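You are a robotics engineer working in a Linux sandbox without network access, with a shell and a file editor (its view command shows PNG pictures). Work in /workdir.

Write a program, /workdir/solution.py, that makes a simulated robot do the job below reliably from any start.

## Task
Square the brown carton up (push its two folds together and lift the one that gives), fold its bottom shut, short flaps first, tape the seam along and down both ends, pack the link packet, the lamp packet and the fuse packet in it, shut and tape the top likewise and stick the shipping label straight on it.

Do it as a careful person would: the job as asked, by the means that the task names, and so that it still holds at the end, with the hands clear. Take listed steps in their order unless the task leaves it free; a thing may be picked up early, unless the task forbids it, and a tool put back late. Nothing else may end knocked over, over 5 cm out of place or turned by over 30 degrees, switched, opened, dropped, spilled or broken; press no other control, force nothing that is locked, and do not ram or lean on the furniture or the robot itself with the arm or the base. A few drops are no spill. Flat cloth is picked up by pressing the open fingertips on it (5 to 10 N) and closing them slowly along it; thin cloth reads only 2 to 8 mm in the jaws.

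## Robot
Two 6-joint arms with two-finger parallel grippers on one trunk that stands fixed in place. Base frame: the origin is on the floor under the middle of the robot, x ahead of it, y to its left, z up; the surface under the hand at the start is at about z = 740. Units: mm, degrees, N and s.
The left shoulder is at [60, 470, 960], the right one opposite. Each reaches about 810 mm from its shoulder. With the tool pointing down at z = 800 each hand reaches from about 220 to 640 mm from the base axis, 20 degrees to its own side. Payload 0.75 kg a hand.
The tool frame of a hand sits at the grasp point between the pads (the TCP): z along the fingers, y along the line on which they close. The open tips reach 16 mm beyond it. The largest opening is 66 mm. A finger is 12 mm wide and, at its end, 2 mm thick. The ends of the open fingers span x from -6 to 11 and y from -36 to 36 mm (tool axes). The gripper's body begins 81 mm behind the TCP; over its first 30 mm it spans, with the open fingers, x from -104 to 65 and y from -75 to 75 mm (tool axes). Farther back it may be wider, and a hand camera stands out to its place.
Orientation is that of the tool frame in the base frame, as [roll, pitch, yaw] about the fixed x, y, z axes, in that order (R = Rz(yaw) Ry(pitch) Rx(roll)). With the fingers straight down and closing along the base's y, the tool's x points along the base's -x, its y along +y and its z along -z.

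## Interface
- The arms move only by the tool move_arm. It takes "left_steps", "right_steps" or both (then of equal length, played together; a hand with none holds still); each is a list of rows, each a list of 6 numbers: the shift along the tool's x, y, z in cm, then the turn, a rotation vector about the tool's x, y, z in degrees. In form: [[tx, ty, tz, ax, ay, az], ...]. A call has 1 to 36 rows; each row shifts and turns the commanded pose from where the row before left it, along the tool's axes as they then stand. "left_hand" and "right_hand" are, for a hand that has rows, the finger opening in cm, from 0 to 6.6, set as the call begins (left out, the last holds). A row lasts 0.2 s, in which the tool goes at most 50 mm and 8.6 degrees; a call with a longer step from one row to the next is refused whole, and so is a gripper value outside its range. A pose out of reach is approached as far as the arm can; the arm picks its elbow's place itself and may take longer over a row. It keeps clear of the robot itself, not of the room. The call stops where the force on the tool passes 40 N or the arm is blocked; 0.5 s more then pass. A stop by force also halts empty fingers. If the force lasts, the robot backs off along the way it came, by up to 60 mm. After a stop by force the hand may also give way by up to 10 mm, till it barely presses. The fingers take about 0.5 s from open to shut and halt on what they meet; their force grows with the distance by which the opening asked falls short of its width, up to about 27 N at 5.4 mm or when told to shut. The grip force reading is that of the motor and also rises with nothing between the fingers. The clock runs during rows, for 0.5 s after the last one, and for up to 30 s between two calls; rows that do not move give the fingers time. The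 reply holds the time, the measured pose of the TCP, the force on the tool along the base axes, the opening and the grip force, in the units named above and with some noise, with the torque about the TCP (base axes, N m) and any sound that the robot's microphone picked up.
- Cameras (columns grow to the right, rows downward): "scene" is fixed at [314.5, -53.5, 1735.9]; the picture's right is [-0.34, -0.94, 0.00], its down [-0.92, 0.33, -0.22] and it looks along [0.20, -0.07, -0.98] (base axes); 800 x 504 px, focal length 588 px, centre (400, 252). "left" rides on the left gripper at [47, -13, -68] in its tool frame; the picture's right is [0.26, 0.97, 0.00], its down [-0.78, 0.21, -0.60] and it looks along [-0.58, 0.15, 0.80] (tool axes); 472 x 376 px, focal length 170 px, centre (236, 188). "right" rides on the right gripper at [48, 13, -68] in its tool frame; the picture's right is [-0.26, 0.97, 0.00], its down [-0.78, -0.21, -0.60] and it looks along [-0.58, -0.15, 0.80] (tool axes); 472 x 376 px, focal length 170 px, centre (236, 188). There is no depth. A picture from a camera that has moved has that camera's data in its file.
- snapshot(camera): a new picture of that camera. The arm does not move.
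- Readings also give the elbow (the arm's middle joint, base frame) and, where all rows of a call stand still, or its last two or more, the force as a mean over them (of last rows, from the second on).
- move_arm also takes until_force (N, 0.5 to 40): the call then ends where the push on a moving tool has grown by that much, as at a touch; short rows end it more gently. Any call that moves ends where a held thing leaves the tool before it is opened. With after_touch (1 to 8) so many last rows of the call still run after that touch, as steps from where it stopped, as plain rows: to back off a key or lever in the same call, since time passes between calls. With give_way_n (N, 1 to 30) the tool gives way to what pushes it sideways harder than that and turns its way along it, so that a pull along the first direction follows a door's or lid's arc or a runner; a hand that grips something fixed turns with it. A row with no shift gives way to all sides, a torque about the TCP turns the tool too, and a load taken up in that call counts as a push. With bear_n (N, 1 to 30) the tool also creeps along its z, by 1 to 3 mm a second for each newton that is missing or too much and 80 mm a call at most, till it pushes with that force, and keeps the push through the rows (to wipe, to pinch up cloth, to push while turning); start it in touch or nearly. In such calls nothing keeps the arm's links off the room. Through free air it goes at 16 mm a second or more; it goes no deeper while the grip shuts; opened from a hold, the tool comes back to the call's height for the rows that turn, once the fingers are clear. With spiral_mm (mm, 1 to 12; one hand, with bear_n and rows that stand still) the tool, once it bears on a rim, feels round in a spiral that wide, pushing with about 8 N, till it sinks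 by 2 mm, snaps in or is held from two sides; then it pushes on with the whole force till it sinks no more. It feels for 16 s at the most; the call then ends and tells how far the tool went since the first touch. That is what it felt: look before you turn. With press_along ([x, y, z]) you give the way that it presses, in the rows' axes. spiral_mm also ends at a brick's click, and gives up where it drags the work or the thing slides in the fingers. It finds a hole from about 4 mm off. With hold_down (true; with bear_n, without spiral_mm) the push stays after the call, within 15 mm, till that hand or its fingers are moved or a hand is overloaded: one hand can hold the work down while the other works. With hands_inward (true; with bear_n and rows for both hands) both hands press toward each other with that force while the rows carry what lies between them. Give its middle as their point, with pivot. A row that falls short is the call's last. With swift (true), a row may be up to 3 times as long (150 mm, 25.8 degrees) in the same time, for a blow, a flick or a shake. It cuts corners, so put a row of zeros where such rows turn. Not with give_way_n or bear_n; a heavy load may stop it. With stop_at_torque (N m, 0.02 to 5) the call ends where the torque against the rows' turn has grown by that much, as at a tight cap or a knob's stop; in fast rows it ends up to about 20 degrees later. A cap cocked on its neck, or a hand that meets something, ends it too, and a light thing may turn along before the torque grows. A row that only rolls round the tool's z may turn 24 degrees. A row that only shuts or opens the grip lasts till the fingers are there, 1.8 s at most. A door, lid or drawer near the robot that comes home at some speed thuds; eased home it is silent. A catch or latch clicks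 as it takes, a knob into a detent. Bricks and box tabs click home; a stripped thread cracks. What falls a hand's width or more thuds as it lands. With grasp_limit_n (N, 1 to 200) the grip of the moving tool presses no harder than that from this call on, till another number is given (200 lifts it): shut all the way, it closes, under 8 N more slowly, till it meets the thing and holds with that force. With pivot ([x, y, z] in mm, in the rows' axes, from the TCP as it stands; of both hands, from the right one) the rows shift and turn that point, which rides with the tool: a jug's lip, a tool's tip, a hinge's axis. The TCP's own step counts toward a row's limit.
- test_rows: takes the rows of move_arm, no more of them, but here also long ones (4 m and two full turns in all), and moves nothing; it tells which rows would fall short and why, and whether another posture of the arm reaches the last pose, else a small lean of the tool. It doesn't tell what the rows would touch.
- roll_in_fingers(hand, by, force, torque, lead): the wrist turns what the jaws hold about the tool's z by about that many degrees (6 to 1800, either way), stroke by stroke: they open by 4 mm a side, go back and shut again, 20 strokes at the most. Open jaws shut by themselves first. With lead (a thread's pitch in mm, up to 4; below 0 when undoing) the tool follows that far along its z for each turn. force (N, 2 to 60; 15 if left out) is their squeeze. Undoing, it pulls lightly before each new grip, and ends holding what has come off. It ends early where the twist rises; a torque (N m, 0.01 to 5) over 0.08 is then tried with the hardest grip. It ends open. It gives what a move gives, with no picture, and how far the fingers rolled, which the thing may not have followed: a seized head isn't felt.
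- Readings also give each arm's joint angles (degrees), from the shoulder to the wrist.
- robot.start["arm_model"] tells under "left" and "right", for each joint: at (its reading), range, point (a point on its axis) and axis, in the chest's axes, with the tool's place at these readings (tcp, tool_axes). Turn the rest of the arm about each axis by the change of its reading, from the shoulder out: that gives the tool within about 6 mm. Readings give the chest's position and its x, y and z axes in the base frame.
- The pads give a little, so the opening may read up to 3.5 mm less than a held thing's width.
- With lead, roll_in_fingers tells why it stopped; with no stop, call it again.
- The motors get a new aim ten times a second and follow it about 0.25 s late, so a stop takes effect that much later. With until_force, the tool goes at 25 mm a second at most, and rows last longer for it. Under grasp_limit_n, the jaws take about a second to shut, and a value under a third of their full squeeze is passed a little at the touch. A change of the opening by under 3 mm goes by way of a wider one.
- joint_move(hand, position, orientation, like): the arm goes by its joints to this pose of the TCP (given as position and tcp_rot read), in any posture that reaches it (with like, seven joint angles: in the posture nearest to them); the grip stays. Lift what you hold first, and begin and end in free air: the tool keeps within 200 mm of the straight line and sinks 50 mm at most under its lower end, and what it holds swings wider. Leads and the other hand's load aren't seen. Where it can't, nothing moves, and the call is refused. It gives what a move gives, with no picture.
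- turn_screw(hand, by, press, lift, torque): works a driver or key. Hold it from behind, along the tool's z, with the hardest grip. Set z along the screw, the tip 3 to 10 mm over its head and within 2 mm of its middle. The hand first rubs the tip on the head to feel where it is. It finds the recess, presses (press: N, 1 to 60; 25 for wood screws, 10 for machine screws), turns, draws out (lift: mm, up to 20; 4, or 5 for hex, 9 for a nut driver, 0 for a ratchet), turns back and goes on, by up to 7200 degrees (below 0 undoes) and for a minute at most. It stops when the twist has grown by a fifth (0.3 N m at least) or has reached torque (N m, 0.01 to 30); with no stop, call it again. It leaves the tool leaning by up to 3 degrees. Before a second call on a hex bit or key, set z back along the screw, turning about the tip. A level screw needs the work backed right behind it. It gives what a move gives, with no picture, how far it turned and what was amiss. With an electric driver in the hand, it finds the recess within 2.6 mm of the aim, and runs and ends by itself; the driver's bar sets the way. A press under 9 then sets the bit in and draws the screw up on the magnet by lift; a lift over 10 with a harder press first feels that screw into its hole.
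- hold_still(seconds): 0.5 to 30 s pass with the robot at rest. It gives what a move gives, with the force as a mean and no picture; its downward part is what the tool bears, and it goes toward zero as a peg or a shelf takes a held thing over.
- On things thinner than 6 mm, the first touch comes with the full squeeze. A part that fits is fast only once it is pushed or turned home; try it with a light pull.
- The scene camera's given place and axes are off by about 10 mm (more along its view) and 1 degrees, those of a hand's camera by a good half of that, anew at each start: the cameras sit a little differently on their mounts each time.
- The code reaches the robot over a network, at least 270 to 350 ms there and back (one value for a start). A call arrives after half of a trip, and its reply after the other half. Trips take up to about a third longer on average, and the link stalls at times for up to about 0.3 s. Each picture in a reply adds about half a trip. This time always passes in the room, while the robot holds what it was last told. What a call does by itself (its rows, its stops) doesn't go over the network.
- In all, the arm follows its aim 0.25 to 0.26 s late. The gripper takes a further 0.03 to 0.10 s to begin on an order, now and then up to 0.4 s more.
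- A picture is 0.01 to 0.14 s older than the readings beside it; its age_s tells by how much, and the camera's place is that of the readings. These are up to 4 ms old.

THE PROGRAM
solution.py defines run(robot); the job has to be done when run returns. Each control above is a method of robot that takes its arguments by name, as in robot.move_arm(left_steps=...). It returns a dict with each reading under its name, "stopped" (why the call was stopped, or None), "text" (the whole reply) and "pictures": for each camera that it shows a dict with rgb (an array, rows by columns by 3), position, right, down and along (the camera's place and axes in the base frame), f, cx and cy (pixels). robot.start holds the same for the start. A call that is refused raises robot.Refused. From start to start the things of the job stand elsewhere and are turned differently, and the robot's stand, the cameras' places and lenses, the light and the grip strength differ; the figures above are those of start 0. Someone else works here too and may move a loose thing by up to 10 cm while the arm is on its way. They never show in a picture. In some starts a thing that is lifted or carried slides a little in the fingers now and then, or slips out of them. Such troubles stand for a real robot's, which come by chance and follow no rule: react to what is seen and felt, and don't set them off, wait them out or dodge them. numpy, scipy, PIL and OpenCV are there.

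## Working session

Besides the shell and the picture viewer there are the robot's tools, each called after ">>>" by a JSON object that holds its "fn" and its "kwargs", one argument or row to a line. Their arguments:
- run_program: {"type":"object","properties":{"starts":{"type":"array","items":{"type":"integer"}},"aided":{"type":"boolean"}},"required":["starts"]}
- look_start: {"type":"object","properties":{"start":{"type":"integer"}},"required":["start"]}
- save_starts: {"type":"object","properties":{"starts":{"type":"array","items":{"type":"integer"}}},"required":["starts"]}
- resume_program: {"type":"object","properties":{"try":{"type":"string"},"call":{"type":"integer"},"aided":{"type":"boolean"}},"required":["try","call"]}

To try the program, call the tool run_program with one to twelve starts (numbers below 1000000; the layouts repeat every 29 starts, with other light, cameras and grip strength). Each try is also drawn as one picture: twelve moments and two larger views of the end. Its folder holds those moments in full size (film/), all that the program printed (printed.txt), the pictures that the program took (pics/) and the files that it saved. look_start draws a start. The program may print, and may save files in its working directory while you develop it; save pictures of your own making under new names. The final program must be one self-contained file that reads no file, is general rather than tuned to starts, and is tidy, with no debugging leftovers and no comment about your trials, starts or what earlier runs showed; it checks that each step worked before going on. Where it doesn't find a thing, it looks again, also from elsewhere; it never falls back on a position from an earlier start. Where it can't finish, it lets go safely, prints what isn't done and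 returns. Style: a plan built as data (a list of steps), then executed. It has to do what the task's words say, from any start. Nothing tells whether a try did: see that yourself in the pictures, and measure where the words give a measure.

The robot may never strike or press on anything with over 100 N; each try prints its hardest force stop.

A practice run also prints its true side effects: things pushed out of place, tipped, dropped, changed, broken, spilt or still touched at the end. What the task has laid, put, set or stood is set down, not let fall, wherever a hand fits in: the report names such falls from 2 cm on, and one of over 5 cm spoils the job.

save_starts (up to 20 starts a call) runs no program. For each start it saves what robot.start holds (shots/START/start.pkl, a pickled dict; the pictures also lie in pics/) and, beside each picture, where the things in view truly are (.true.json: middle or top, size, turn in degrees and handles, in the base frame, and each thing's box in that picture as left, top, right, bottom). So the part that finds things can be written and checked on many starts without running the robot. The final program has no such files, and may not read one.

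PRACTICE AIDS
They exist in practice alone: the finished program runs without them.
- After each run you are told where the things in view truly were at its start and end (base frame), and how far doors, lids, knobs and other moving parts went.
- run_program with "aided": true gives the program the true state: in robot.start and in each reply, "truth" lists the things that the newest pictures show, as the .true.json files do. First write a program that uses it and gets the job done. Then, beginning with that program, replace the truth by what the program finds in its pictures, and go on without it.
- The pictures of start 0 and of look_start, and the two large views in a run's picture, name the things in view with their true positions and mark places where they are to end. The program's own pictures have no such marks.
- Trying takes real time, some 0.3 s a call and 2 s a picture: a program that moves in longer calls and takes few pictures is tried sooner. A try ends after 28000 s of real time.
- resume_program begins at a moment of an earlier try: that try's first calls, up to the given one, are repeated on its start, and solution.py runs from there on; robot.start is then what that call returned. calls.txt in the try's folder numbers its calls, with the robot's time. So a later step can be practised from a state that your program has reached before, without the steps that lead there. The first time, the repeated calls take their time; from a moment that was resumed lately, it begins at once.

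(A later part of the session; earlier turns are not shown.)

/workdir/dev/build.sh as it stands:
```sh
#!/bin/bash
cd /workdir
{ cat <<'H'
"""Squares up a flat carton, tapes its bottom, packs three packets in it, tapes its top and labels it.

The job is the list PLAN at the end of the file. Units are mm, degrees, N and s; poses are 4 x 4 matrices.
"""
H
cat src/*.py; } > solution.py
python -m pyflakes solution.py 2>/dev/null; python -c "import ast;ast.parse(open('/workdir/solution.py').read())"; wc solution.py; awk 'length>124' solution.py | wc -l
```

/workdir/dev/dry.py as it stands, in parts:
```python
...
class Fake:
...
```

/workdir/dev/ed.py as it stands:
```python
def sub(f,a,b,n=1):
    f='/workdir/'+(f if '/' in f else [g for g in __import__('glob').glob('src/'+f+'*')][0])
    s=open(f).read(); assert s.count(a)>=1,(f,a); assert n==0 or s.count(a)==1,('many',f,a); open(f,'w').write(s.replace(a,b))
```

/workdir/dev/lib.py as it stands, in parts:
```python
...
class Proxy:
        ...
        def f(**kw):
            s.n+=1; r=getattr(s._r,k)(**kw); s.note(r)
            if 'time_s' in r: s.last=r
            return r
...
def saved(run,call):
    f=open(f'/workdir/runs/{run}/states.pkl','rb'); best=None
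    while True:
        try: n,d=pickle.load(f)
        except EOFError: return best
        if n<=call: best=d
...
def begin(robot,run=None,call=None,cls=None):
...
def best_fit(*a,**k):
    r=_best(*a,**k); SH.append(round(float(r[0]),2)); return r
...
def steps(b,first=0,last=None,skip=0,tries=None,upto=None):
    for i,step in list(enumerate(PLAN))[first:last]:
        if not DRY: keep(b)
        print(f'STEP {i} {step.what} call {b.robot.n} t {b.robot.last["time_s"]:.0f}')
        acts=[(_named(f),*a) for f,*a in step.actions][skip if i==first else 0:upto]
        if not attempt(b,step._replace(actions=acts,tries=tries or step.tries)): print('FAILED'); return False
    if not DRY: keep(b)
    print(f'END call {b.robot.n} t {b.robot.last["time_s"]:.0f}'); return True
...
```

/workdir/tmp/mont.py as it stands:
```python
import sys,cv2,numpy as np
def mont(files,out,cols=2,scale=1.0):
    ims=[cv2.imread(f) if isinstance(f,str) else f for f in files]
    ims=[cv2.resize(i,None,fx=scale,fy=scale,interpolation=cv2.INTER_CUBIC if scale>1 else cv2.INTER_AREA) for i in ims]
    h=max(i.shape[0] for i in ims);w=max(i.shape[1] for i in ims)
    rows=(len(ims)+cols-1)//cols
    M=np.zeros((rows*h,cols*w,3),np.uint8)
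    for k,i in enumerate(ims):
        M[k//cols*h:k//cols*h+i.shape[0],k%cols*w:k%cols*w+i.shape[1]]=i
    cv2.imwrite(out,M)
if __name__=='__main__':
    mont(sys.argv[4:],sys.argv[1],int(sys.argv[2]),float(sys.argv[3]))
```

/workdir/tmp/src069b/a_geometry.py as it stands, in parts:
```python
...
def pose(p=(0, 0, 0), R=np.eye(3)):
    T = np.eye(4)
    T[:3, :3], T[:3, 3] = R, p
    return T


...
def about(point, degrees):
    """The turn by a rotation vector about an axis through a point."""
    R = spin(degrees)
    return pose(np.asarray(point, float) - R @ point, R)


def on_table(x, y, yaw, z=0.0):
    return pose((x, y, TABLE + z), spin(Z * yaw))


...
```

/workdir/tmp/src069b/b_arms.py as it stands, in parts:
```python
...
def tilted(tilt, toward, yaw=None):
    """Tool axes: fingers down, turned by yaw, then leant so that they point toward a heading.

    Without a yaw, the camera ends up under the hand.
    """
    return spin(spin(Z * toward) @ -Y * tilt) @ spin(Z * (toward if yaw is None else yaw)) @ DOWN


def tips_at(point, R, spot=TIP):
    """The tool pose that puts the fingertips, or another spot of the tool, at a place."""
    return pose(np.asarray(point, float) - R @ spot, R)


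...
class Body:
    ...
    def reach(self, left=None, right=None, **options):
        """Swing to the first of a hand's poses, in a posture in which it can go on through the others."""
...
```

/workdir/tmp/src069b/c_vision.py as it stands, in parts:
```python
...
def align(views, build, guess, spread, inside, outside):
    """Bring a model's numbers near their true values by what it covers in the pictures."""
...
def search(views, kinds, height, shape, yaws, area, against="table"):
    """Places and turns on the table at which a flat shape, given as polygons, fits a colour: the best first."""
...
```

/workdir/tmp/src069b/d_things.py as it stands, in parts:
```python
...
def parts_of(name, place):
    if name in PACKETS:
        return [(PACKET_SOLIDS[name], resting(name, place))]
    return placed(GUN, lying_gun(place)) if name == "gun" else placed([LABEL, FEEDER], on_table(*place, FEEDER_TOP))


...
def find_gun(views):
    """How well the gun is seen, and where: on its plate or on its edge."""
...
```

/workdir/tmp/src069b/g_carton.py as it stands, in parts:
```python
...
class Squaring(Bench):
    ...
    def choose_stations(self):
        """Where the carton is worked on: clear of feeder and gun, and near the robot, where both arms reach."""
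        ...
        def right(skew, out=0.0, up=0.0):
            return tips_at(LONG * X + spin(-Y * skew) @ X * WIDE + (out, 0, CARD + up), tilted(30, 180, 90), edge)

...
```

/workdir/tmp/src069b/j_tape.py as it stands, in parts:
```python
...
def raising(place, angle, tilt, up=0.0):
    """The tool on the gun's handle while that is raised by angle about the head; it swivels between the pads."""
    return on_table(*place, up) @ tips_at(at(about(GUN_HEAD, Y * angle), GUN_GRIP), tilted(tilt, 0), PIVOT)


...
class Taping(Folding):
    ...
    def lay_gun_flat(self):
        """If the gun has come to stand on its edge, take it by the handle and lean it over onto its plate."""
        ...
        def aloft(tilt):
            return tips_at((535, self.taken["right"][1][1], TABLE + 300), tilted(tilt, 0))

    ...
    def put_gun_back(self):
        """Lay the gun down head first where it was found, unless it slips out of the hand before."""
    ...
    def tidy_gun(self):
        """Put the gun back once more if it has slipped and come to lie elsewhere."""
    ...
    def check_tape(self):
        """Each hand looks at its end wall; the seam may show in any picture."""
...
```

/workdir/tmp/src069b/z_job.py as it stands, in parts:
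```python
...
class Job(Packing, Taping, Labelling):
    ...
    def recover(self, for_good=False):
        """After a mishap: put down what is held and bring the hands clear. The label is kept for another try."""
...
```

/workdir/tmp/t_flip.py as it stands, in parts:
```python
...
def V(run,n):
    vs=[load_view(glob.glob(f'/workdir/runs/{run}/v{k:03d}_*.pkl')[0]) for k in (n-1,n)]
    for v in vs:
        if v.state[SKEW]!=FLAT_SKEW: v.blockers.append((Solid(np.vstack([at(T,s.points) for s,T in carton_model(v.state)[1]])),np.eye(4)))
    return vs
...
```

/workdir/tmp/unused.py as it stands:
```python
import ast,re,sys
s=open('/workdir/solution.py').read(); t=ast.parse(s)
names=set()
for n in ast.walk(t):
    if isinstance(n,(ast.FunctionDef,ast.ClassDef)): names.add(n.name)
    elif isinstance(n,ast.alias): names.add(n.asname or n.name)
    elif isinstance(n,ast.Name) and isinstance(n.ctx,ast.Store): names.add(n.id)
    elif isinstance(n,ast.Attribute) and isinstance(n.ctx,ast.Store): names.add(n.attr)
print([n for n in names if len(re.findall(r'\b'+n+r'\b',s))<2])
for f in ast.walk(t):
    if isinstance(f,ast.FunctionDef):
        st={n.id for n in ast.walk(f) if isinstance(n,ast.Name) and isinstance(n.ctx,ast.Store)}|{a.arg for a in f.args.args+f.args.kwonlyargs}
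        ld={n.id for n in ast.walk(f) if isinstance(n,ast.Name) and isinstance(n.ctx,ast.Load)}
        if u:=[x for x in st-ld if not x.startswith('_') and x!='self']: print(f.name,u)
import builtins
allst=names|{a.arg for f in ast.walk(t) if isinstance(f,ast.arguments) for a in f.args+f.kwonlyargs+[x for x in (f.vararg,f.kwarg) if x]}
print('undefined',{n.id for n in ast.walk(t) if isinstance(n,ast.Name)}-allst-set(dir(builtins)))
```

```bash
cd /workdir; python - <<'E'
import sys; sys.path.insert(0,'dev')
from ed import sub
sub('d','''    """The gun's pose. Its place goes on with a roll of -90 or 90 if it stands on its tape and the end of its handle."""''',
'''    """The gun's pose. After a fall its place goes on with a roll: -90 or 90 on its edge, 180 with its plate up."""''')
sub('d','''    """How well the gun is seen, and where: on its plate or on its edge."""
    def build(place):
        return parts_of("gun", place)[:2]

    shape = [cv2.convexHull(np.float32(solid.points[:, :2]))[:, 0] for solid in GUN[:2]]
    guesses = search(views, "red tape", 48, shape, np.arange(-180, 180, 6), ((200, 800), (-780, -250)), "table card")
    share, place = best_fit(views, build, guesses[:2], (10, 10, 4), "red tape", None)
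    guesses = [align(views, build, np.r_[place, roll], (20, 20, 10, 0), "red tape", "table card") for roll in (-90, 90)]
    on_edge = best_fit(views, build, guesses, (8, 8, 4, 0), "red tape", None)
    if on_edge[0] > share + 0.03:
        share, place = on_edge
    return 1.5 * share, place
''','''    """How well the gun is seen, and where: on its plate, on its edge or with its plate up."""
    def build(place):
        return parts_of("gun", place)[:2]

    def lying(*roll):
        shape = [cv2.convexHull(np.float32(at(T, solid.points)[:, :2]))[:, 0] for solid, T in build((0, 0, 0, *roll))]
        spots = search(views, "red tape", 48, shape, np.arange(-180, 180, 6), ((200, 800), (-780, -250)), "table card")
        return best_fit(views, build, [(*spot, *roll) for spot in spots[:2]], spread[:3 + len(roll)], "red tape", None)

    spread = np.array([10, 10, 4, 0])
    share, place = lying()
    guesses = [align(views, build, np.r_[place, roll], (20, 20, 10, 0), "red tape", "table card") for roll in (-90, 90)]
    on_edge = best_fit(views, build, guesses, (8, 8, 4, 0), "red tape", None)
    for fallen, lead in ((on_edge, 0.03), (lying(180), 0.1)):
        if fallen[0] > share + lead:
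            share, place = fallen
    return 1.5 * share, place
''')
sub('j','''    """The tool on the gun's handle while that is raised by angle about the head; it swivels between the pads."""
    return on_table(*place, up) @ tips_at(at(about(GUN_HEAD, Y * angle), GUN_GRIP), tilted(tilt, 0), PIVOT)
''','''    """The tool on the gun's handle while that is raised by angle about the head; it swivels between the pads.

    A gun that lies plate up is taken with the hand turned round, and raised more steeply.
    """
    over = 180 in place[3:]
    grip = at(about(GUN_HEAD, Y * angle * (1 + over / 3)), GUN_GRIP + over * (34 * Y - 4 * Z))
    return on_table(*place[:3], up) @ tips_at(grip, tilted(tilt, 0, 180 * over), PIVOT)
''')
sub('j','''            if len(self.places["gun"]) == 3:
''','''            if 90 not in abs(self.places["gun"][3:]):
''')
sub('j','''raising(self.places["gun"][:3], *stop)''','''raising(self.places["gun"], *stop)''')
sub('j','''        tilt, wanted = 22, np.interp(self.carton[0], (355, 420), (-2, 10))
''','''        tilt, wanted = 22, np.interp(self.carton[0], (355, 420), (-2, 10))
        if gap(self.right.aimed, aloft(tilt))[1] > 60:
            self.reach(right=aloft(tilt), carrying=True)
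''')
sub('j','''        for _ in range(3):
            self.lay_gun_flat()
            if np.max(''','''        if self.gun_home is None:
            return
        for _ in range(3):
            self.lay_gun_flat()
            if np.max(''')
sub('z','''[(Job.stand, "bottom", -90), *SHUT''','''[(Job.tidy_gun,), (Job.stand, "bottom", -90), *SHUT''')
sub('z','''[(Job.stand, "top", 90), *SHUT''','''[(Job.tidy_gun,), (Job.stand, "top", 90), *SHUT''')
sub('z','''Step("turn it over", [(Job.stand''','''Step("turn it over", [(Job.tidy_gun,), (Job.stand''')
E
sed -n '/^def steps/,/^$/p' dev/lib.py | cut -c1-200 | head -30; grep -n "_find\b\|Bench.find" dev/lib.py | cut -c1-200
cat > tmp/t_flip2.py <<'E'
import sys,io,traceback; sys.path.insert(0,'/workdir/dev')
from dry import *
import t_flip
print([find_gun(t_flip.V('069_start179',n)) for n in (276,337,230)])
for x,y,yaw in [(377,-452,74)]+[(450,-500,a) for a in range(-180,180,30)]+[(450,-500,10)]:
    r=Fake(5); b=Job.__new__(Job); b.__dict__.update(saved('069_start179',299)); b.robot=r; r.b=b
    b.places['gun']=np.array([x,y,yaw,180.])
    def sg(b): b.places.setdefault('gun',b.gun_home.copy())
    Job.see_gun=sg
    try: b.tidy_gun(); print(x,y,yaw,'ok',r.n)
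    except Trouble as e: print(x,y,yaw,e,[f'{f.name}:{f.lineno}' for f in traceback.extract_tb(e.__traceback__)][1:5])
E
python tmp/t_flip2.py
```

```text
def steps(b,first=0,last=None,skip=0,tries=None,upto=None):
    for i,step in list(enumerate(PLAN))[first:last]:
        if not DRY: keep(b)
        print(f'STEP {i} {step.what} call {b.robot.n} t {b.robot.last["time_s"]:.0f}')
        acts=[(_named(f),*a) for f,*a in step.actions][skip if i==first else 0:upto]
        if not attempt(b,step._replace(actions=acts,tries=tries or step.tries)): print('FAILED'); return False
    if not DRY: keep(b)
    print(f'END call {b.robot.n} t {b.robot.last["time_s"]:.0f}'); return True
def _gun(b,r,*a):
    o=f'[{b.robot.n}] gun {who()} roller {b.roller[:3,3]} swing {spin_of(b.roller)[1]:.1f} w{b.right.opening}'
    if 'red tape gun' in b.robot.truth: o+=f" err {at(b.right.held[0][1],[0,0,29])-at(inv(b.right.now),b.robot.truth['red tape gun']['centre'])} true swing {tg(b).split('swing')[1][:5]}"
    print(o)
def _label(b,r,*a):
    t=b.robot.truth.get('shipping label'); print(f'[{b.robot.n}] label',r,SH[-1],t and (at(inv(b.rim),t['centre']),wrap(t['yaw']-b.carton[2],90),t.get('tilt')))
_hook(Taping,'gauge_gun',_gun); _hook(Labelling,'gauge_label',_label)
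def gun_true(b,snap='scene'):
    """true roller place in the true rim frame, real lean and side swing"""
    b.robot.snapshot(camera=snap); T=b.robot.truth; t=T.get('red tape gun')
    if not t: return 'no gun'
    s=true_state(T,b.carton); I=inv(pose(carton_model(s)[0][:3,3]+(48+true_state.extra[0])*Z,spin(Z*s[2])))
    c=at(I,t['centre']); d=c-at(I,t['handles'][0]); v=(I@b.right.now)[:3,1]; w=unit(np.cross(d,v)); u=spin(-w*10.4)@unit(d); v=np.cross(w,u)
    return f"roller {(c+143.5*u-52*v).round()} lean {np.degrees(np.arctan2(-u[0],-u[2])):.0f} side {np.degrees(np.arcsin(u[1])):.0f} nom {at(inv(b.rim)@b.right.now,b.roller[:3,3]).round()} w{b.right.o
def _rolled(b,r,stops,*a,**k):
    if b.robot.truth and ROLL_LOG: print(f'[{b.robot.n}] roll',stops[-1],'off',np.round(a[0]) if a else '','miss',r.round(),gun_true(b))
ROLL_LOG=True
_hook(Taping,'roll',_rolled)
[(1.5, (0, 0, 0)), (1.5, (0, 0, 0)), (1.5, (0, 0, 0))]
377 -452 74 ok 12
450 -500 -180 ok 11
450 -500 -150 ok 11
450 -500 -120 ok 12
450 -500 -90 ok 12
450 -500 -60 ok 12
450 -500 -30 ok 12

   right [(333,)]
450 -500 0 the right hand cannot reach all that it has to ['tidy_gun:193', 'take_gun:151', '<genexpr>:151', 'raise_gun:121']
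450 -500 30 ok 12
450 -500 60 ok 12
450 -500 90 ok 12
450 -500 120 ok 12
450 -500 150 ok 11
450 -500 10 ok 12
```

```bash
cd /workdir; python - <<'E'
import sys; sys.path.insert(0,'/workdir/dev'); sys.path.insert(0,'/workdir/tmp')
from t_flip import *
for n in (276,337,230):
    t=time.time(); print(find_gun(V('069_start179',n)),time.time()-t)
E
cat > solution.py <<'E'
import sys; sys.path.insert(0,'/workdir/dev')
from lib import *
def run(robot):
    b=begin(robot,'069_start179',268)
    b.choose_stations(); b.put_gun_back()
    try: b.check_tape()
    except Trouble as e: print(e); b.recover()
    steps(b,3,5)
E
```

```text
(np.float64(0.6995798319327731), array([ 376.6, -450. ,   74.9,  180. ])) 0.6323680877685547
(np.float64(0.9260204081632653), array([ 376.9, -452.5,   73.7,  180. ])) 0.6346466541290283
(np.float64(0.8037974683544304), array([ 446.5, -565.9,   13.5])) 0.6914272308349609
```

>>> {"fn": "resume_program", "kwargs": {
  "try": "069_start179",
  "call": 268
}}

```text
start 179: the program ran to its end; ended at 895 s after 188 calls; force stops 0; side effects: none; picture: runs/070_start179/film.png
truly, at the start (base frame, mm): brown carton middle [406.0, -207.0, 742.0], turned -58.0 degrees; link packet middle [562.0, -110.0, 757.0], turned 27.0 degrees; brown carton inside top [370.0, -229.0, 813.0], turned -58.0 degrees; lamp packet middle [302.0, 115.0, 759.0], turned -9.0 degrees; fuse packet middle [438.0, -8.0, 755.0], turned -60.0 degrees; shipping label middle [487.0, 144.0, 815.0], turned -93.0 degrees; brown carton front bottom flap middle [335.0, -251.0, 742.0], turned to 0.0 degrees (shut 90.0, open 0.0); brown carton back bottom flap middle [408.0, -370.0, 751.0], turned to 0.0 degrees (shut 90.0, open 0.0); brown carton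 left bottom flap middle [322.0, -224.0, 748.0], turned to 0.0 degrees (shut 90.0, open 0.0); brown carton back wall middle [479.0, -327.0, 751.0], turned to 178.0 degrees (shut 90.0, open 0.0); brown carton left wall middle [390.0, -182.0, 748.0], turned to 2.0 degrees (shut 90.0, open 0.0); brown carton left top flap middle [458.0, -140.0, 748.0], turned to 0.0 degrees (shut 90.0, open 0.0); brown carton front top flap middle [477.0, -163.0, 742.0], turned to 0.0 degrees (shut 90.0, open 0.0); brown carton back top flap middle [551.0, -283.0, 751.0], turned to 0.0 degrees (shut 90.0, open 0.0); red tape gun middle [450.0, -566.0, 769.0], turned 14.0 degrees; carton leaflet middle [734.0, -290.0, 873.0], turned -90.0 degrees
truly, at the end (base frame, mm): brown carton middle [417.0, -3.0, 790.0], turned -91.0 degrees; link packet middle [400.0, 207.0, 757.0], turned 0.0 degrees; brown carton inside top [345.0, -2.0, 748.0], turned -91.0 degrees; lamp packet middle [252.0, 216.0, 759.0], turned 0.0 degrees; fuse packet middle [332.0, 216.0, 755.0], turned 0.0 degrees; shipping label middle [487.0, 144.0, 815.0], turned -93.0 degrees; brown carton left top flap middle [348.0, 98.0, 870.0], turned to 0.0 degrees (shut 90.0, open 0.0); brown carton right top flap middle [344.0, -105.0, 870.0], turned to 0.9 degrees (shut 90.0, open 0.0); brown carton right wall middle [343.0, -106.0, 791.0], turned to 88.3 degrees (shut 90.0, open 0.0); brown carton left wall middle [347.0, 98.0, 791.0], turned to 88.3 degrees (shut 90.0, open 0.0); brown carton right bottom flap middle [342.0, -70.0, 746.0], turned to 89.8 degrees (shut 90.0, open 0.0); brown carton left bottom flap middle [347.0, 62.0, 746.0], turned to 89.8 degrees (shut 90.0, open 0.0); brown carton back top flap middle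 [274.0, -5.0, 875.0], turned to 0.6 degrees (shut 90.0, open 0.0); brown carton front top flap middle [417.0, -3.0, 874.0], turned to 0.3 degrees (shut 90.0, open 0.0); brown carton back wall middle [273.0, -5.0, 791.0], turned to 91.7 degrees (shut 90.0, open 0.0); label feeder middle [520.0, 142.0, 777.0], turned -93.0 degrees
truly, parts that move: brown carton front bottom flap turns from 90 (shut) to 0 (open) degrees: 0 at the start, 0 to 90.4 on the way, 90.1 at the end; brown carton back bottom flap turns from 90 (shut) to 0 (open) degrees: 0 at the start, 0 to 90.3 on the way, 89.5 at the end; brown carton left bottom flap turns from 90 (shut) to 0 (open) degrees: 0 at the start, 0 to 111.5 on the way, 89.8 at the end; brown carton back wall turns from 90 (shut) to 0 (open) degrees: 178 at the start, 45 to 178 on the way, 91.7 at the end; brown carton left wall turns from 90 (shut) to 0 (open) degrees: 2 at the start, 2 to 135 on the way, 88.3 at the end; brown carton left top flap turns from 90 (shut) to 0 (open) degrees: 0 at the start, 0 to 0 on the way, 0 at the end; brown carton front top flap turns from 90 (shut) to 0 (open) degrees: 0 at the start, -1.4 to 2.5 on the way, 0.3 at the end; brown carton back top flap turns from 90 (shut) to 0 (open) degrees: 0 at the start, -0.5 to 2 on the way, 0.6 at the end
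```

```bash
cd /workdir; cat runs/070*/log.txt | cut -c1-200 | head -70
```

```text
[272] find gun[ 376. -451.   74.  180.] [0.53]
[280] loc check_tape:295 [ 364. -176.  -93.  -90.   89.] 0.76
tape is missing on the right end
STEP 3 shut and tape its bottom call 290 t 581
DO tidy_gun  call 290 t 581
[293] find gun[ 377. -449.   74.  180.] [0.49]
[300] gun _gun:195 roller [ 57.4 -34.  236. ] swing 14.1 w21.6
[307] find gun[ 439. -566.   14.] [0.24]
DO stand bottom -90 call 307 t 616
[310] loc stand:259 [368. -92. -83. -90.  88.] 0.92
[314] loc carry:205 [368. -91. -84. -90.  89.] 0.55
[324] loc carry:217 [ 368. -175.  -88.  -90.   89.] 0.54
DO fold_shorts  call 324 t 641
DO fold_far  call 324 t 641
DO fold_near  call 330 t 657
[335] loc fold_near:157 [ 369. -176.  -88.  -90.   88.] 0.91
[348] loc fold_near:169 [ 371. -173.  -86.  -90.   88.] 0.87
DO take_gun  call 348 t 688
[351] find gun[ 438. -566.   14.] [0.24]
[358] gun _gun:195 roller [-40.9 -34.  238.4] swing -10.8 w21.6
[360] gun _gun:195 roller [  4.2 -34.  245.2] swing 0.5 w21.6
DO lay_tape  call 361 t 712
[363] gun _gun:195 roller [  3.3 -34.  243.9] swing 0.3 w21.6
[365] gun _gun:195 roller [  2.5 -34.  243.5] swing -0.0 w21.6
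  [370] heard: rip, rip, rip
[374] loc hold_aside:235 [ 371. -173.  -87.  -90.   88.] 0.93
[381] gun _gun:195 roller [ -4.2 -34.  243.7] swing -1.8 w22.0
  [382] heard: rip, rip, rip, rip, rip, rip
  [385] heard: rip
  [386] heard: rip
  [387] heard: snap
DO put_gun_back  call 390 t 780
[396] find gun[ 447. -564.   14.] [0.18]
DO check_tape  call 396 t 792
[402] loc check_tape:295 [ 371. -172.  -87.  -90.   89.] 0.81
STEP 4 turn it over call 405 t 802
DO tidy_gun  call 405 t 802
DO stand packing 90 call 405 t 802
[408] loc stand:259 [ 371. -172.  -87.  -90.   89.] 0.8
[416] loc carry:205 [ 371. -173.  -86.  -90.   88.] 0.63
[426] loc carry:217 [ 358. -165.  -89.    0.   89.] 0.69
[430] loc carry:205 [ 359. -165.  -90.    0.   89.] 0.64
[441] loc carry:217 [ 359. -165.  -92.   90.   89.] 0.77
[447] loc carry:205 [ 360. -165.  -92.   90.   88.] 0.71
[456] loc carry:217 [345.  -4. -92.  90.  89.] 0.74
END call 456 t 893
```

```bash
cd /workdir; dev/build.sh; python tmp/unused.py; wc solution.py; (timeout 100 python dev/dry.py 20 1 > tmp/d1.txt 2>&1 & timeout 100 python dev/dry.py 20 12 > tmp/d2.txt 2>&1; wait); tail -qn1 tmp/d1.txt tmp/d2.txt; head -30 solution.py; grep -n "open(\|pickle\|truth" solution.py
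```

```text
  2473  15022 122870 solution.py
0
[]
undefined {'error'}
  2473  15022 122870 solution.py
 ok 297 calls 756 s cpu 7
 ok 297 calls 759 s cpu 9
"""Squares up a flat carton, tapes its bottom, packs three packets in it, tapes its top and labels it.

The job is the list PLAN at the end of the file. Units are mm, degrees, N and s; poses are 4 x 4 matrices.
"""
import collections
import contextlib
import functools
import itertools
import re

import cv2
import numpy as np
from scipy.spatial import ConvexHull
from scipy.spatial.transform import Rotation

HANDS = ("left", "right")
SIDE = {"left": -1, "right": 1}
TABLE = 740.0
X, Y, Z = np.eye(3)


# ---------------------------------------------------------------- geometry

def unit(v):
    v = np.asarray(v, float)
    return v / np.maximum(np.linalg.norm(v, axis=-1, keepdims=True), 1e-12)


def spin(degrees):
    """Rotation matrix of a rotation vector given in degrees."""
1465:    def slide_open(self, place):
1514:                self.slide_open(place)
```

>>> {"fn": "run_program", "kwargs": {
  "starts": [231,232,233,234,235,236,237,238,239,240,241,242]
}}

```text
start 231: the program ran to its end; ended at 361 s after 152 calls; force stops 0; side effects: none; picture: runs/071_start231/film.png
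truly, at the start (base frame, mm): brown carton middle [440.0, -186.0, 742.0], turned -73.0 degrees; link packet middle [378.0, 151.0, 757.0], turned -91.0 degrees; brown carton inside top [400.0, -198.0, 813.0], turned -73.0 degrees; lamp packet middle [538.0, 14.0, 759.0], turned -32.0 degrees; fuse packet middle [422.0, -12.0, 755.0], turned 89.0 degrees; shipping label middle [500.0, 157.0, 815.0], turned -69.0 degrees; brown carton left bottom flap middle [355.0, -181.0, 748.0], turned to 0.0 degrees (shut 90.0, open 0.0); brown carton front bottom flap middle [360.0, -210.0, 742.0], turned to 0.0 degrees (shut 90.0, open 0.0); brown carton back bottom flap middle [401.0, -344.0, 751.0], turned to 0.0 degrees (shut 90.0, open 0.0); brown carton left wall middle [431.0, -157.0, 748.0], turned to 2.0 degrees (shut 90.0, open 0.0); brown carton back wall middle [481.0, -319.0, 751.0], turned to 178.0 degrees (shut 90.0, open 0.0); label feeder middle [531.0, 168.0, 777.0], turned -69.0 degrees; brown carton left top flap middle [508.0, -133.0, 748.0], turned to 0.0 degrees (shut 90.0, open 0.0); brown carton front top flap middle [520.0, -161.0, 742.0], turned to 0.0 degrees (shut 90.0, open 0.0); brown carton back top flap middle [562.0, -295.0, 751.0], turned to 0.0 degrees (shut 90.0, open 0.0); red tape gun middle [509.0, -513.0, 769.0], turned 17.0 degrees
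truly, at the end (base frame, mm): link packet middle [338.0, 245.0, 757.0], turned 89.0 degrees; brown carton inside top [400.0, -198.0, 813.0], turned -73.0 degrees; lamp packet middle [317.0, 136.0, 759.0], turned 0.0 degrees; fuse packet middle [644.0, 247.0, 755.0], turned 90.0 degrees; shipping label middle [500.0, 157.0, 815.0], turned -69.0 degrees; red tape gun middle [509.0, -513.0, 769.0], turned 17.0 degrees; brown carton back bottom flap middle [401.0, -344.0, 751.0], turned to 0.0 degrees (shut 90.0, open 0.0); label feeder middle [531.0, 168.0, 777.0], turned -69.0 degrees; brown carton back wall middle [481.0, -319.0, 751.0], turned to 178.0 degrees (shut 90.0, open 0.0); brown carton back top flap middle [562.0, -295.0, 751.0], turned to 0.0 degrees (shut 90.0, open 0.0); brown carton front bottom flap middle [360.0, -210.0, 742.0], turned to 0.0 degrees (shut 90.0, open 0.0)
truly, parts that move: brown carton left bottom flap turns from 90 (shut) to 0 (open) degrees: 0 at the start, 0 to 0 on the way, 0 at the end; brown carton front bottom flap turns from 90 (shut) to 0 (open) degrees: 0 at the start, 0 to 0 on the way, 0 at the end; brown carton back bottom flap turns from 90 (shut) to 0 (open) degrees: 0 at the start, 0 to 0 on the way, 0 at the end; brown carton left wall turns from 90 (shut) to 0 (open) degrees: 2 at the start, 2 to 2 on the way, 2 at the end; brown carton back wall turns from 90 (shut) to 0 (open) degrees: 178 at the start, 178 to 178 on the way, 178 at the end; brown carton left top flap turns from 90 (shut) to 0 (open) degrees: 0 at the start, 0 to 0 on the way, 0 at the end; brown carton front top flap turns from 90 (shut) to 0 (open) degrees: 0 at the start, 0 to 0 on the way, 0 at the end; brown carton back top flap turns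 from 90 (shut) to 0 (open) degrees: 0 at the start, 0 to 0 on the way, 0 at the end
Trying to lay the packets aside: there is no way to move the packets aside.
Trying to lay the packets aside: there is no way to move the packets aside.
Trying to lay the packets aside: there is no way to move the packets aside.
Trying to lay the packets aside: there is no way to move the packets aside.
Not done: lay the packets aside; square the carton up; shut and tape its bottom; turn it over; pack the link packet; pack the lamp packet; pack the fuse packet; shut and tape its top; lay the label on; press the label on and see that it is straight; see that the tape gun lies where it was; bring the hands clear.

start 232: the program ran to its end; ended at 1042 s after 540 calls; force stops 0; side effects: none; picture: runs/071_start232/film.png
truly, at the start (base frame, mm): brown carton middle [471.0, -169.0, 742.0], turned -73.0 degrees; link packet middle [359.0, 21.0, 757.0], turned 165.0 degrees; brown carton inside top [431.0, -181.0, 813.0], turned -73.0 degrees; lamp packet middle [522.0, 42.0, 759.0], turned -70.0 degrees; fuse packet middle [448.0, 192.0, 755.0], turned 75.0 degrees; shipping label middle [641.0, 92.0, 815.0], turned -82.0 degrees; brown carton back bottom flap middle [431.0, -327.0, 751.0], turned to 0.0 degrees (shut 90.0, open 0.0); brown carton front bottom flap middle [391.0, -193.0, 742.0], turned to 0.0 degrees (shut 90.0, open 0.0); brown carton left bottom flap middle [386.0, -163.0, 748.0], turned to 0.0 degrees (shut 90.0, open 0.0); brown carton back wall middle [511.0, -303.0, 751.0], turned to 178.0 degrees (shut 90.0, open 0.0); brown carton left wall middle [462.0, -140.0, 748.0], turned to 2.0 degrees (shut 90.0, open 0.0); brown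 carton back top flap middle [592.0, -278.0, 751.0], turned to 0.0 degrees (shut 90.0, open 0.0); brown carton front top flap middle [551.0, -144.0, 742.0], turned to 0.0 degrees (shut 90.0, open 0.0); brown carton left top flap middle [539.0, -117.0, 748.0], turned to 0.0 degrees (shut 90.0, open 0.0); red tape gun middle [531.0, -532.0, 769.0], turned -7.0 degrees; label feeder middle [674.0, 96.0, 777.0], turned -82.0 degrees
truly, at the end (base frame, mm): brown carton middle [460.0, -171.0, 790.0], turned -93.0 degrees; shipping label middle [353.0, -165.0, 840.0], turned 177.0 degrees; red tape gun middle [535.0, -530.0, 769.0], turned -5.0 degrees; brown carton right wall middle [383.0, -271.0, 790.0], turned to 88.6 degrees (shut 90.0, open 0.0); brown carton right top flap middle [384.0, -235.0, 834.0], turned to 89.9 degrees (shut 90.0, open 0.0); brown carton back top flap middle [352.0, -169.0, 838.0], turned to 90.2 degrees (shut 90.0, open 0.0); brown carton front top flap middle [424.0, -169.0, 838.0], turned to 90.0 degrees (shut 90.0, open 0.0)
truly, parts that move: brown carton back bottom flap turns from 90 (shut) to 0 (open) degrees: 0 at the start, 0 to 90.3 on the way, 90 at the end; brown carton front bottom flap turns from 90 (shut) to 0 (open) degrees: 0 at the start, 0 to 90.4 on the way, 90 at the end; brown carton left bottom flap turns from 90 (shut) to 0 (open) degrees: 0 at the start, 0 to 115.3 on the way, 89.7 at the end; brown carton back wall turns from 90 (shut) to 0 (open) degrees: 178 at the start, 45 to 178 on the way, 91.4 at the end; brown carton left wall turns from 90 (shut) to 0 (open) degrees: 2 at the start, 2 to 135 on the way, 88.6 at the end; brown carton back top flap turns from 90 (shut) to 0 (open) degrees: 0 at the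 start, -0.8 to 90.4 on the way, 90.2 at the end; brown carton front top flap turns from 90 (shut) to 0 (open) degrees: 0 at the start, -0.9 to 90.4 on the way, 90 at the end; brown carton left top flap turns from 90 (shut) to 0 (open) degrees: 0 at the start, 0 to 113 on the way, 89.9 at the end
The carton is packed, taped and labelled.

start 233: the program ran to its end; ended at 1168 s after 640 calls; force stops 0; side effects: none; picture: runs/071_start233/film.png
truly, at the start (base frame, mm): brown carton middle [376.0, -131.0, 742.0], turned -86.0 degrees; link packet middle [467.0, 31.0, 757.0], turned 99.0 degrees; brown carton inside top [334.0, -134.0, 813.0], turned -86.0 degrees; lamp packet middle [474.0, 145.0, 759.0], turned 129.0 degrees; fuse packet middle [298.0, 165.0, 755.0], turned 112.0 degrees; shipping label middle [573.0, 90.0, 815.0], turned -90.0 degrees; brown carton left bottom flap middle [294.0, -106.0, 748.0], turned to 0.0 degrees (shut 90.0, open 0.0); brown carton front bottom flap middle [292.0, -137.0, 742.0], turned to 0.0 degrees (shut 90.0, open 0.0); brown carton left wall middle [374.0, -101.0, 748.0], turned to 2.0 degrees (shut 90.0, open 0.0); brown carton back bottom flap middle [302.0, -276.0, 751.0], turned to 0.0 degrees (shut 90.0, open 0.0); brown carton back wall middle [386.0, -270.0, 751.0], turned to 178.0 degrees (shut 90.0, open 0.0); brown carton left top flap middle [453.0, -95.0, 748.0], turned to 0.0 degrees (shut 90.0, open 0.0); brown carton front top flap middle [459.0, -124.0, 742.0], turned to 0.0 degrees (shut 90.0, open 0.0); brown carton back top flap middle [470.0, -264.0, 751.0], turned to 0.0 degrees (shut 90.0, open 0.0); label feeder middle [606.0, 90.0, 777.0], turned -90.0 degrees
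truly, at the end (base frame, mm): brown carton middle [440.0, -178.0, 790.0], turned -94.0 degrees; shipping label middle [335.0, -170.0, 840.0], turned 176.0 degrees; red tape gun middle [464.0, -505.0, 769.0], turned 10.0 degrees; brown carton right wall middle [361.0, -276.0, 790.0], turned to 88.1 degrees (shut 90.0, open 0.0); brown carton right top flap middle [363.0, -241.0, 834.0], turned to 89.9 degrees (shut 90.0, open 0.0); brown carton right bottom flap middle [363.0, -241.0, 745.0], turned to 89.7 degrees (shut 90.0, open 0.0); brown carton back top flap middle [332.0, -174.0, 838.0], turned to 90.2 degrees (shut 90.0, open 0.0); brown carton front top flap middle [405.0, -175.0, 838.0], turned to 90.1 degrees (shut 90.0, open 0.0)
truly, parts that move: brown carton left bottom flap turns from 90 (shut) to 0 (open) degrees: 0 at the start, 0 to 112.8 on the way, 89.7 at the end; brown carton front bottom flap turns from 90 (shut) to 0 (open) degrees: 0 at the start, 0 to 90.4 on the way, 90 at the end; brown carton left wall turns from 90 (shut) to 0 (open) degrees: 2 at the start, 2 to 135 on the way, 88.1 at the end; brown carton back bottom flap turns from 90 (shut) to 0 (open) degrees: 0 at the start, 0 to 90.3 on the way, 90 at the end; brown carton back wall turns from 90 (shut) to 0 (open) degrees: 178 at the start, 45 to 178 on the way, 91.9 at the end; brown carton left top flap turns from 90 (shut) to 0 (open) degrees: 0 at the start, 0 to 106.4 on the way, 89.9 at the end; brown carton front top flap turns from 90 (shut) to 0 (open) degrees: 0 at the start, -1.4 to 90.3 on the way, 90.1 at the end; brown carton back top flap turns from 90 (shut) to 0 (open) degrees: 0 at the start, -0.4 to 90.4 on the way, 90.2 at the end
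Trying to shut and tape its bottom: tape is missing on the right end.
The carton is packed, taped and labelled.

start 234: the program ran to its end; ended at 1002 s after 528 calls; force stops 0; side effects: none; picture: runs/071_start234/film.png
truly, at the start (base frame, mm): brown carton middle [381.0, -176.0, 742.0], turned -93.0 degrees; link packet middle [387.0, 40.0, 757.0], turned 49.0 degrees; brown carton inside top [339.0, -173.0, 813.0], turned -93.0 degrees; lamp packet middle [432.0, 204.0, 759.0], turned 15.0 degrees; fuse packet middle [330.0, 230.0, 755.0], turned 26.0 degrees; shipping label middle [570.0, 143.0, 815.0], turned -88.0 degrees; brown carton left wall middle [383.0, -146.0, 748.0], turned to 2.0 degrees (shut 90.0, open 0.0); brown carton left top flap middle [463.0, -151.0, 748.0], turned to 0.0 degrees (shut 90.0, open 0.0); brown carton left bottom flap middle [303.0, -141.0, 748.0], turned to 0.0 degrees (shut 90.0, open 0.0); brown carton front top flap middle [465.0, -181.0, 742.0], turned to 0.0 degrees (shut 90.0, open 0.0); brown carton front bottom flap middle [298.0, -171.0, 742.0], turned to 0.0 degrees (shut 90.0, open 0.0); brown carton back wall middle [373.0, -316.0, 751.0], turned to 178.0 degrees (shut 90.0, open 0.0); brown carton back top flap middle [456.0, -321.0, 751.0], turned to 0.0 degrees (shut 90.0, open 0.0); brown carton back bottom flap middle [289.0, -310.0, 751.0], turned to 0.0 degrees (shut 90.0, open 0.0); label feeder middle [602.0, 144.0, 777.0], turned -88.0 degrees; red tape gun middle [481.0, -518.0, 769.0], turned 19.0 degrees
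truly, at the end (base frame, mm): brown carton middle [447.0, -185.0, 790.0], turned -95.0 degrees; shipping label middle [340.0, -174.0, 840.0], turned 175.0 degrees; red tape gun middle [484.0, -518.0, 769.0], turned 20.0 degrees; brown carton right wall middle [366.0, -281.0, 790.0], turned to 88.9 degrees (shut 90.0, open 0.0); brown carton right top flap middle [368.0, -246.0, 834.0], turned to 89.9 degrees (shut 90.0, open 0.0); brown carton back top flap middle [339.0, -178.0, 838.0], turned to 90.2 degrees (shut 90.0, open 0.0); brown carton front top flap middle [411.0, -182.0, 838.0], turned to 90.1 degrees (shut 90.0, open 0.0); label feeder middle [603.0, 144.0, 777.0], turned -88.0 degrees
truly, parts that move: brown carton left wall turns from 90 (shut) to 0 (open) degrees: 2 at the start, 2 to 135 on the way, 88.9 at the end; brown carton left top flap turns from 90 (shut) to 0 (open) degrees: 0 at the start, 0 to 111 on the way, 89.9 at the end; brown carton left bottom flap turns from 90 (shut) to 0 (open) degrees: 0 at the start, 0 to 111.4 on the way, 89.7 at the end; brown carton front top flap turns from 90 (shut) to 0 (open) degrees: 0 at the start, -2 to 90.3 on the way, 90.1 at the end; brown carton front bottom flap turns from 90 (shut) to 0 (open) degrees: 0 at the start, -0.1 to 90.4 on the way, 90 at the end; brown carton back wall turns from 90 (shut) to 0 (open) degrees: 178 at the start, 45 to 178 on the way, 91.1 at the end; brown carton back top flap turns from 90 (shut) to 0 (open) degrees: 0 at the start, -0.2 to 90.4 on the way, 90.2 at the end; brown carton back bottom flap turns from 90 (shut) to 0 (open) degrees: 0 at the start, 0 to 90.3 on the way, 89.7 at the end
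The carton is packed, taped and labelled.

start 235: the program ran to its end; ended at 1321 s after 689 calls; force stops 0; side effects: none; picture: runs/071_start235/film.png
truly, at the start (base frame, mm): link packet middle [482.0, 71.0, 757.0], turned 67.0 degrees; brown carton inside top [514.0, -161.0, 813.0], turned -102.0 degrees; lamp packet middle [592.0, 225.0, 759.0], turned -55.0 degrees; fuse packet middle [441.0, 210.0, 755.0], turned 119.0 degrees; shipping label middle [609.0, 62.0, 815.0], turned -98.0 degrees; brown carton left bottom flap middle [483.0, -124.0, 748.0], turned to 0.0 degrees (shut 90.0, open 0.0); brown carton front bottom flap middle [473.0, -152.0, 742.0], turned to 0.0 degrees (shut 90.0, open 0.0); brown carton back bottom flap middle [444.0, -289.0, 751.0], turned to 0.0 degrees (shut 90.0, open 0.0); brown carton left wall middle [561.0, -140.0, 748.0], turned to 2.0 degrees (shut 90.0, open 0.0); brown carton back wall middle [526.0, -307.0, 751.0], turned to 178.0 degrees (shut 90.0, open 0.0); brown carton left top flap middle [639.0, -157.0, 748.0], turned to 0.0 degrees (shut 90.0, open 0.0); brown carton front top flap middle [637.0, -187.0, 742.0], turned to 0.0 degrees (shut 90.0, open 0.0); brown carton back top flap middle [607.0, -324.0, 751.0], turned to 0.0 degrees (shut 90.0, open 0.0)
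truly, at the end (base frame, mm): brown carton middle [494.0, -169.0, 790.0], turned -96.0 degrees; shipping label middle [388.0, -156.0, 840.0], turned 175.0 degrees; red tape gun middle [590.0, -548.0, 769.0], turned 16.0 degrees; brown carton right wall middle [412.0, -265.0, 790.0], turned to 88.6 degrees (shut 90.0, open 0.0); brown carton right top flap middle [415.0, -230.0, 834.0], turned to 89.9 degrees (shut 90.0, open 0.0); brown carton back top flap middle [386.0, -162.0, 838.0], turned to 90.2 degrees (shut 90.0, open 0.0); brown carton front top flap middle [458.0, -166.0, 838.0], turned to 90.2 degrees (shut 90.0, open 0.0)
truly, parts that move: brown carton left bottom flap turns from 90 (shut) to 0 (open) degrees: 0 at the start, 0 to 115.7 on the way, 89.7 at the end; brown carton front bottom flap turns from 90 (shut) to 0 (open) degrees: 0 at the start, -2.2 to 90.3 on the way, 90 at the end; brown carton back bottom flap turns from 90 (shut) to 0 (open) degrees: 0 at the start, 0 to 90.4 on the way, 90 at the end; brown carton left wall turns from 90 (shut) to 0 (open) degrees: 2 at the start, 2 to 135 on the way, 88.6 at the end; brown carton back wall turns from 90 (shut) to 0 (open) degrees: 178 at the start, 45 to 178 on the way, 91.4 at the end; brown carton left top flap turns from 90 (shut) to 0 (open) degrees: 0 at the start, 0 to 115 on the way, 89.9 at the end; brown carton front top flap turns from 90 (shut) to 0 (open) degrees: 0 at the start, -1.8 to 90.3 on the way, 90.2 at the end; brown carton back top flap turns from 90 (shut) to 0 (open) degrees: 0 at the start, 0 to 90.3 on the way, 90.2 at the end
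Trying to shut and tape its bottom: tape is missing on the left end.
The carton is packed, taped and labelled.

start 236: the program ran to its end; ended at 1055 s after 566 calls; force stops 0; side effects: none; picture: runs/071_start236/film.png
truly, at the start (base frame, mm): brown carton middle [398.0, -224.0, 742.0], turned -82.0 degrees; link packet middle [512.0, 19.0, 757.0], turned 142.0 degrees; brown carton inside top [356.0, -230.0, 813.0], turned -82.0 degrees; lamp packet middle [505.0, 176.0, 759.0], turned 14.0 degrees; fuse packet middle [389.0, 21.0, 755.0], turned -100.0 degrees; shipping label middle [630.0, 99.0, 815.0], turned -76.0 degrees; brown carton left wall middle [394.0, -194.0, 748.0], turned to 2.0 degrees (shut 90.0, open 0.0); brown carton left bottom flap middle [315.0, -206.0, 748.0], turned to 0.0 degrees (shut 90.0, open 0.0); brown carton front bottom flap middle [315.0, -236.0, 742.0], turned to 0.0 degrees (shut 90.0, open 0.0); brown carton left top flap middle [473.0, -183.0, 748.0], turned to 0.0 degrees (shut 90.0, open 0.0); brown carton front top flap middle [481.0, -212.0, 742.0], turned to 0.0 degrees (shut 90.0, open 0.0); brown carton back wall middle [418.0, -363.0, 751.0], turned to 178.0 degrees (shut 90.0, open 0.0); brown carton back bottom flap middle [335.0, -374.0, 751.0], turned to 0.0 degrees (shut 90.0, open 0.0); brown carton back top flap middle [501.0, -351.0, 751.0], turned to 0.0 degrees (shut 90.0, open 0.0); carton leaflet middle [775.0, -234.0, 873.0], turned -102.0 degrees
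truly, at the end (base frame, mm): brown carton middle [455.0, -181.0, 790.0], turned -94.0 degrees; shipping label middle [350.0, -171.0, 840.0], turned 176.0 degrees; red tape gun middle [552.0, -563.0, 769.0], turned 11.0 degrees; brown carton right wall middle [375.0, -280.0, 790.0], turned to 88.3 degrees (shut 90.0, open 0.0); brown carton right top flap middle [377.0, -244.0, 834.0], turned to 89.8 degrees (shut 90.0, open 0.0); brown carton back top flap middle [347.0, -177.0, 838.0], turned to 90.2 degrees (shut 90.0, open 0.0); brown carton front top flap middle [419.0, -179.0, 838.0], turned to 90.1 degrees (shut 90.0, open 0.0)
truly, parts that move: brown carton left wall turns from 90 (shut) to 0 (open) degrees: 2 at the start, 2 to 135 on the way, 88.3 at the end; brown carton left bottom flap turns from 90 (shut) to 0 (open) degrees: 0 at the start, 0 to 112.7 on the way, 89.7 at the end; brown carton front bottom flap turns from 90 (shut) to 0 (open) degrees: 0 at the start, -0.3 to 90.3 on the way, 90 at the end; brown carton left top flap turns from 90 (shut) to 0 (open) degrees: 0 at the start, 0 to 111.4 on the way, 89.8 at the end; brown carton front top flap turns from 90 (shut) to 0 (open) degrees: 0 at the start, -1.1 to 90.3 on the way, 90.1 at the end; brown carton back wall turns from 90 (shut) to 0 (open) degrees: 178 at the start, 45 to 178 on the way, 91.7 at the end; brown carton back bottom flap turns from 90 (shut) to 0 (open) degrees: 0 at the start, 0 to 90.4 on the way, 89.8 at the end; brown carton back top flap turns from 90 (shut) to 0 (open) degrees: 0 at the start, -0.9 to 90.4 on the way, 90.2 at the end
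Trying to pack the fuse packet: the fuse packet has moved.
The carton is packed, taped and labelled.

start 237: the program ran to its end; ended at 1316 s after 702 calls; force stops 0; side effects: none; picture: runs/071_start237/film.png
truly, at the start (base frame, mm): brown carton middle [406.0, -207.0, 742.0], turned -58.0 degrees; link packet middle [562.0, -110.0, 757.0], turned 27.0 degrees; brown carton inside top [370.0, -229.0, 813.0], turned -58.0 degrees; lamp packet middle [302.0, 115.0, 759.0], turned -9.0 degrees; fuse packet middle [438.0, -8.0, 755.0], turned -60.0 degrees; shipping label middle [487.0, 144.0, 815.0], turned -93.0 degrees; brown carton left bottom flap middle [322.0, -224.0, 748.0], turned to 0.0 degrees (shut 90.0, open 0.0); brown carton front bottom flap middle [335.0, -251.0, 742.0], turned to 0.0 degrees (shut 90.0, open 0.0); brown carton left wall middle [390.0, -182.0, 748.0], turned to 2.0 degrees (shut 90.0, open 0.0); brown carton back bottom flap middle [408.0, -370.0, 751.0], turned to 0.0 degrees (shut 90.0, open 0.0); brown carton back wall middle [479.0, -327.0, 751.0], turned to 178.0 degrees (shut 90.0, open 0.0); brown carton left top flap middle [458.0, -140.0, 748.0], turned to 0.0 degrees (shut 90.0, open 0.0); brown carton front top flap middle [477.0, -163.0, 742.0], turned to 0.0 degrees (shut 90.0, open 0.0); brown carton back top flap middle [551.0, -283.0, 751.0], turned to 0.0 degrees (shut 90.0, open 0.0); label feeder middle [520.0, 142.0, 777.0], turned -93.0 degrees; red tape gun middle [450.0, -566.0, 769.0], turned 14.0 degrees
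truly, at the end (base frame, mm): brown carton middle [442.0, -174.0, 790.0], turned -91.0 degrees; shipping label middle [334.0, -170.0, 840.0], turned 179.0 degrees; red tape gun middle [451.0, -566.0, 769.0], turned 14.0 degrees; brown carton right wall middle [368.0, -276.0, 790.0], turned to 88.9 degrees (shut 90.0, open 0.0); brown carton right top flap middle [368.0, -240.0, 834.0], turned to 89.9 degrees (shut 90.0, open 0.0); label feeder middle [520.0, 142.0, 777.0], turned -93.0 degrees; brown carton back top flap middle [334.0, -175.0, 838.0], turned to 90.2 degrees (shut 90.0, open 0.0); brown carton front top flap middle [406.0, -173.0, 838.0], turned to 90.1 degrees (shut 90.0, open 0.0); brown carton back wall middle [298.0, -174.0, 790.0], turned to 91.1 degrees (shut 90.0, open 0.0)
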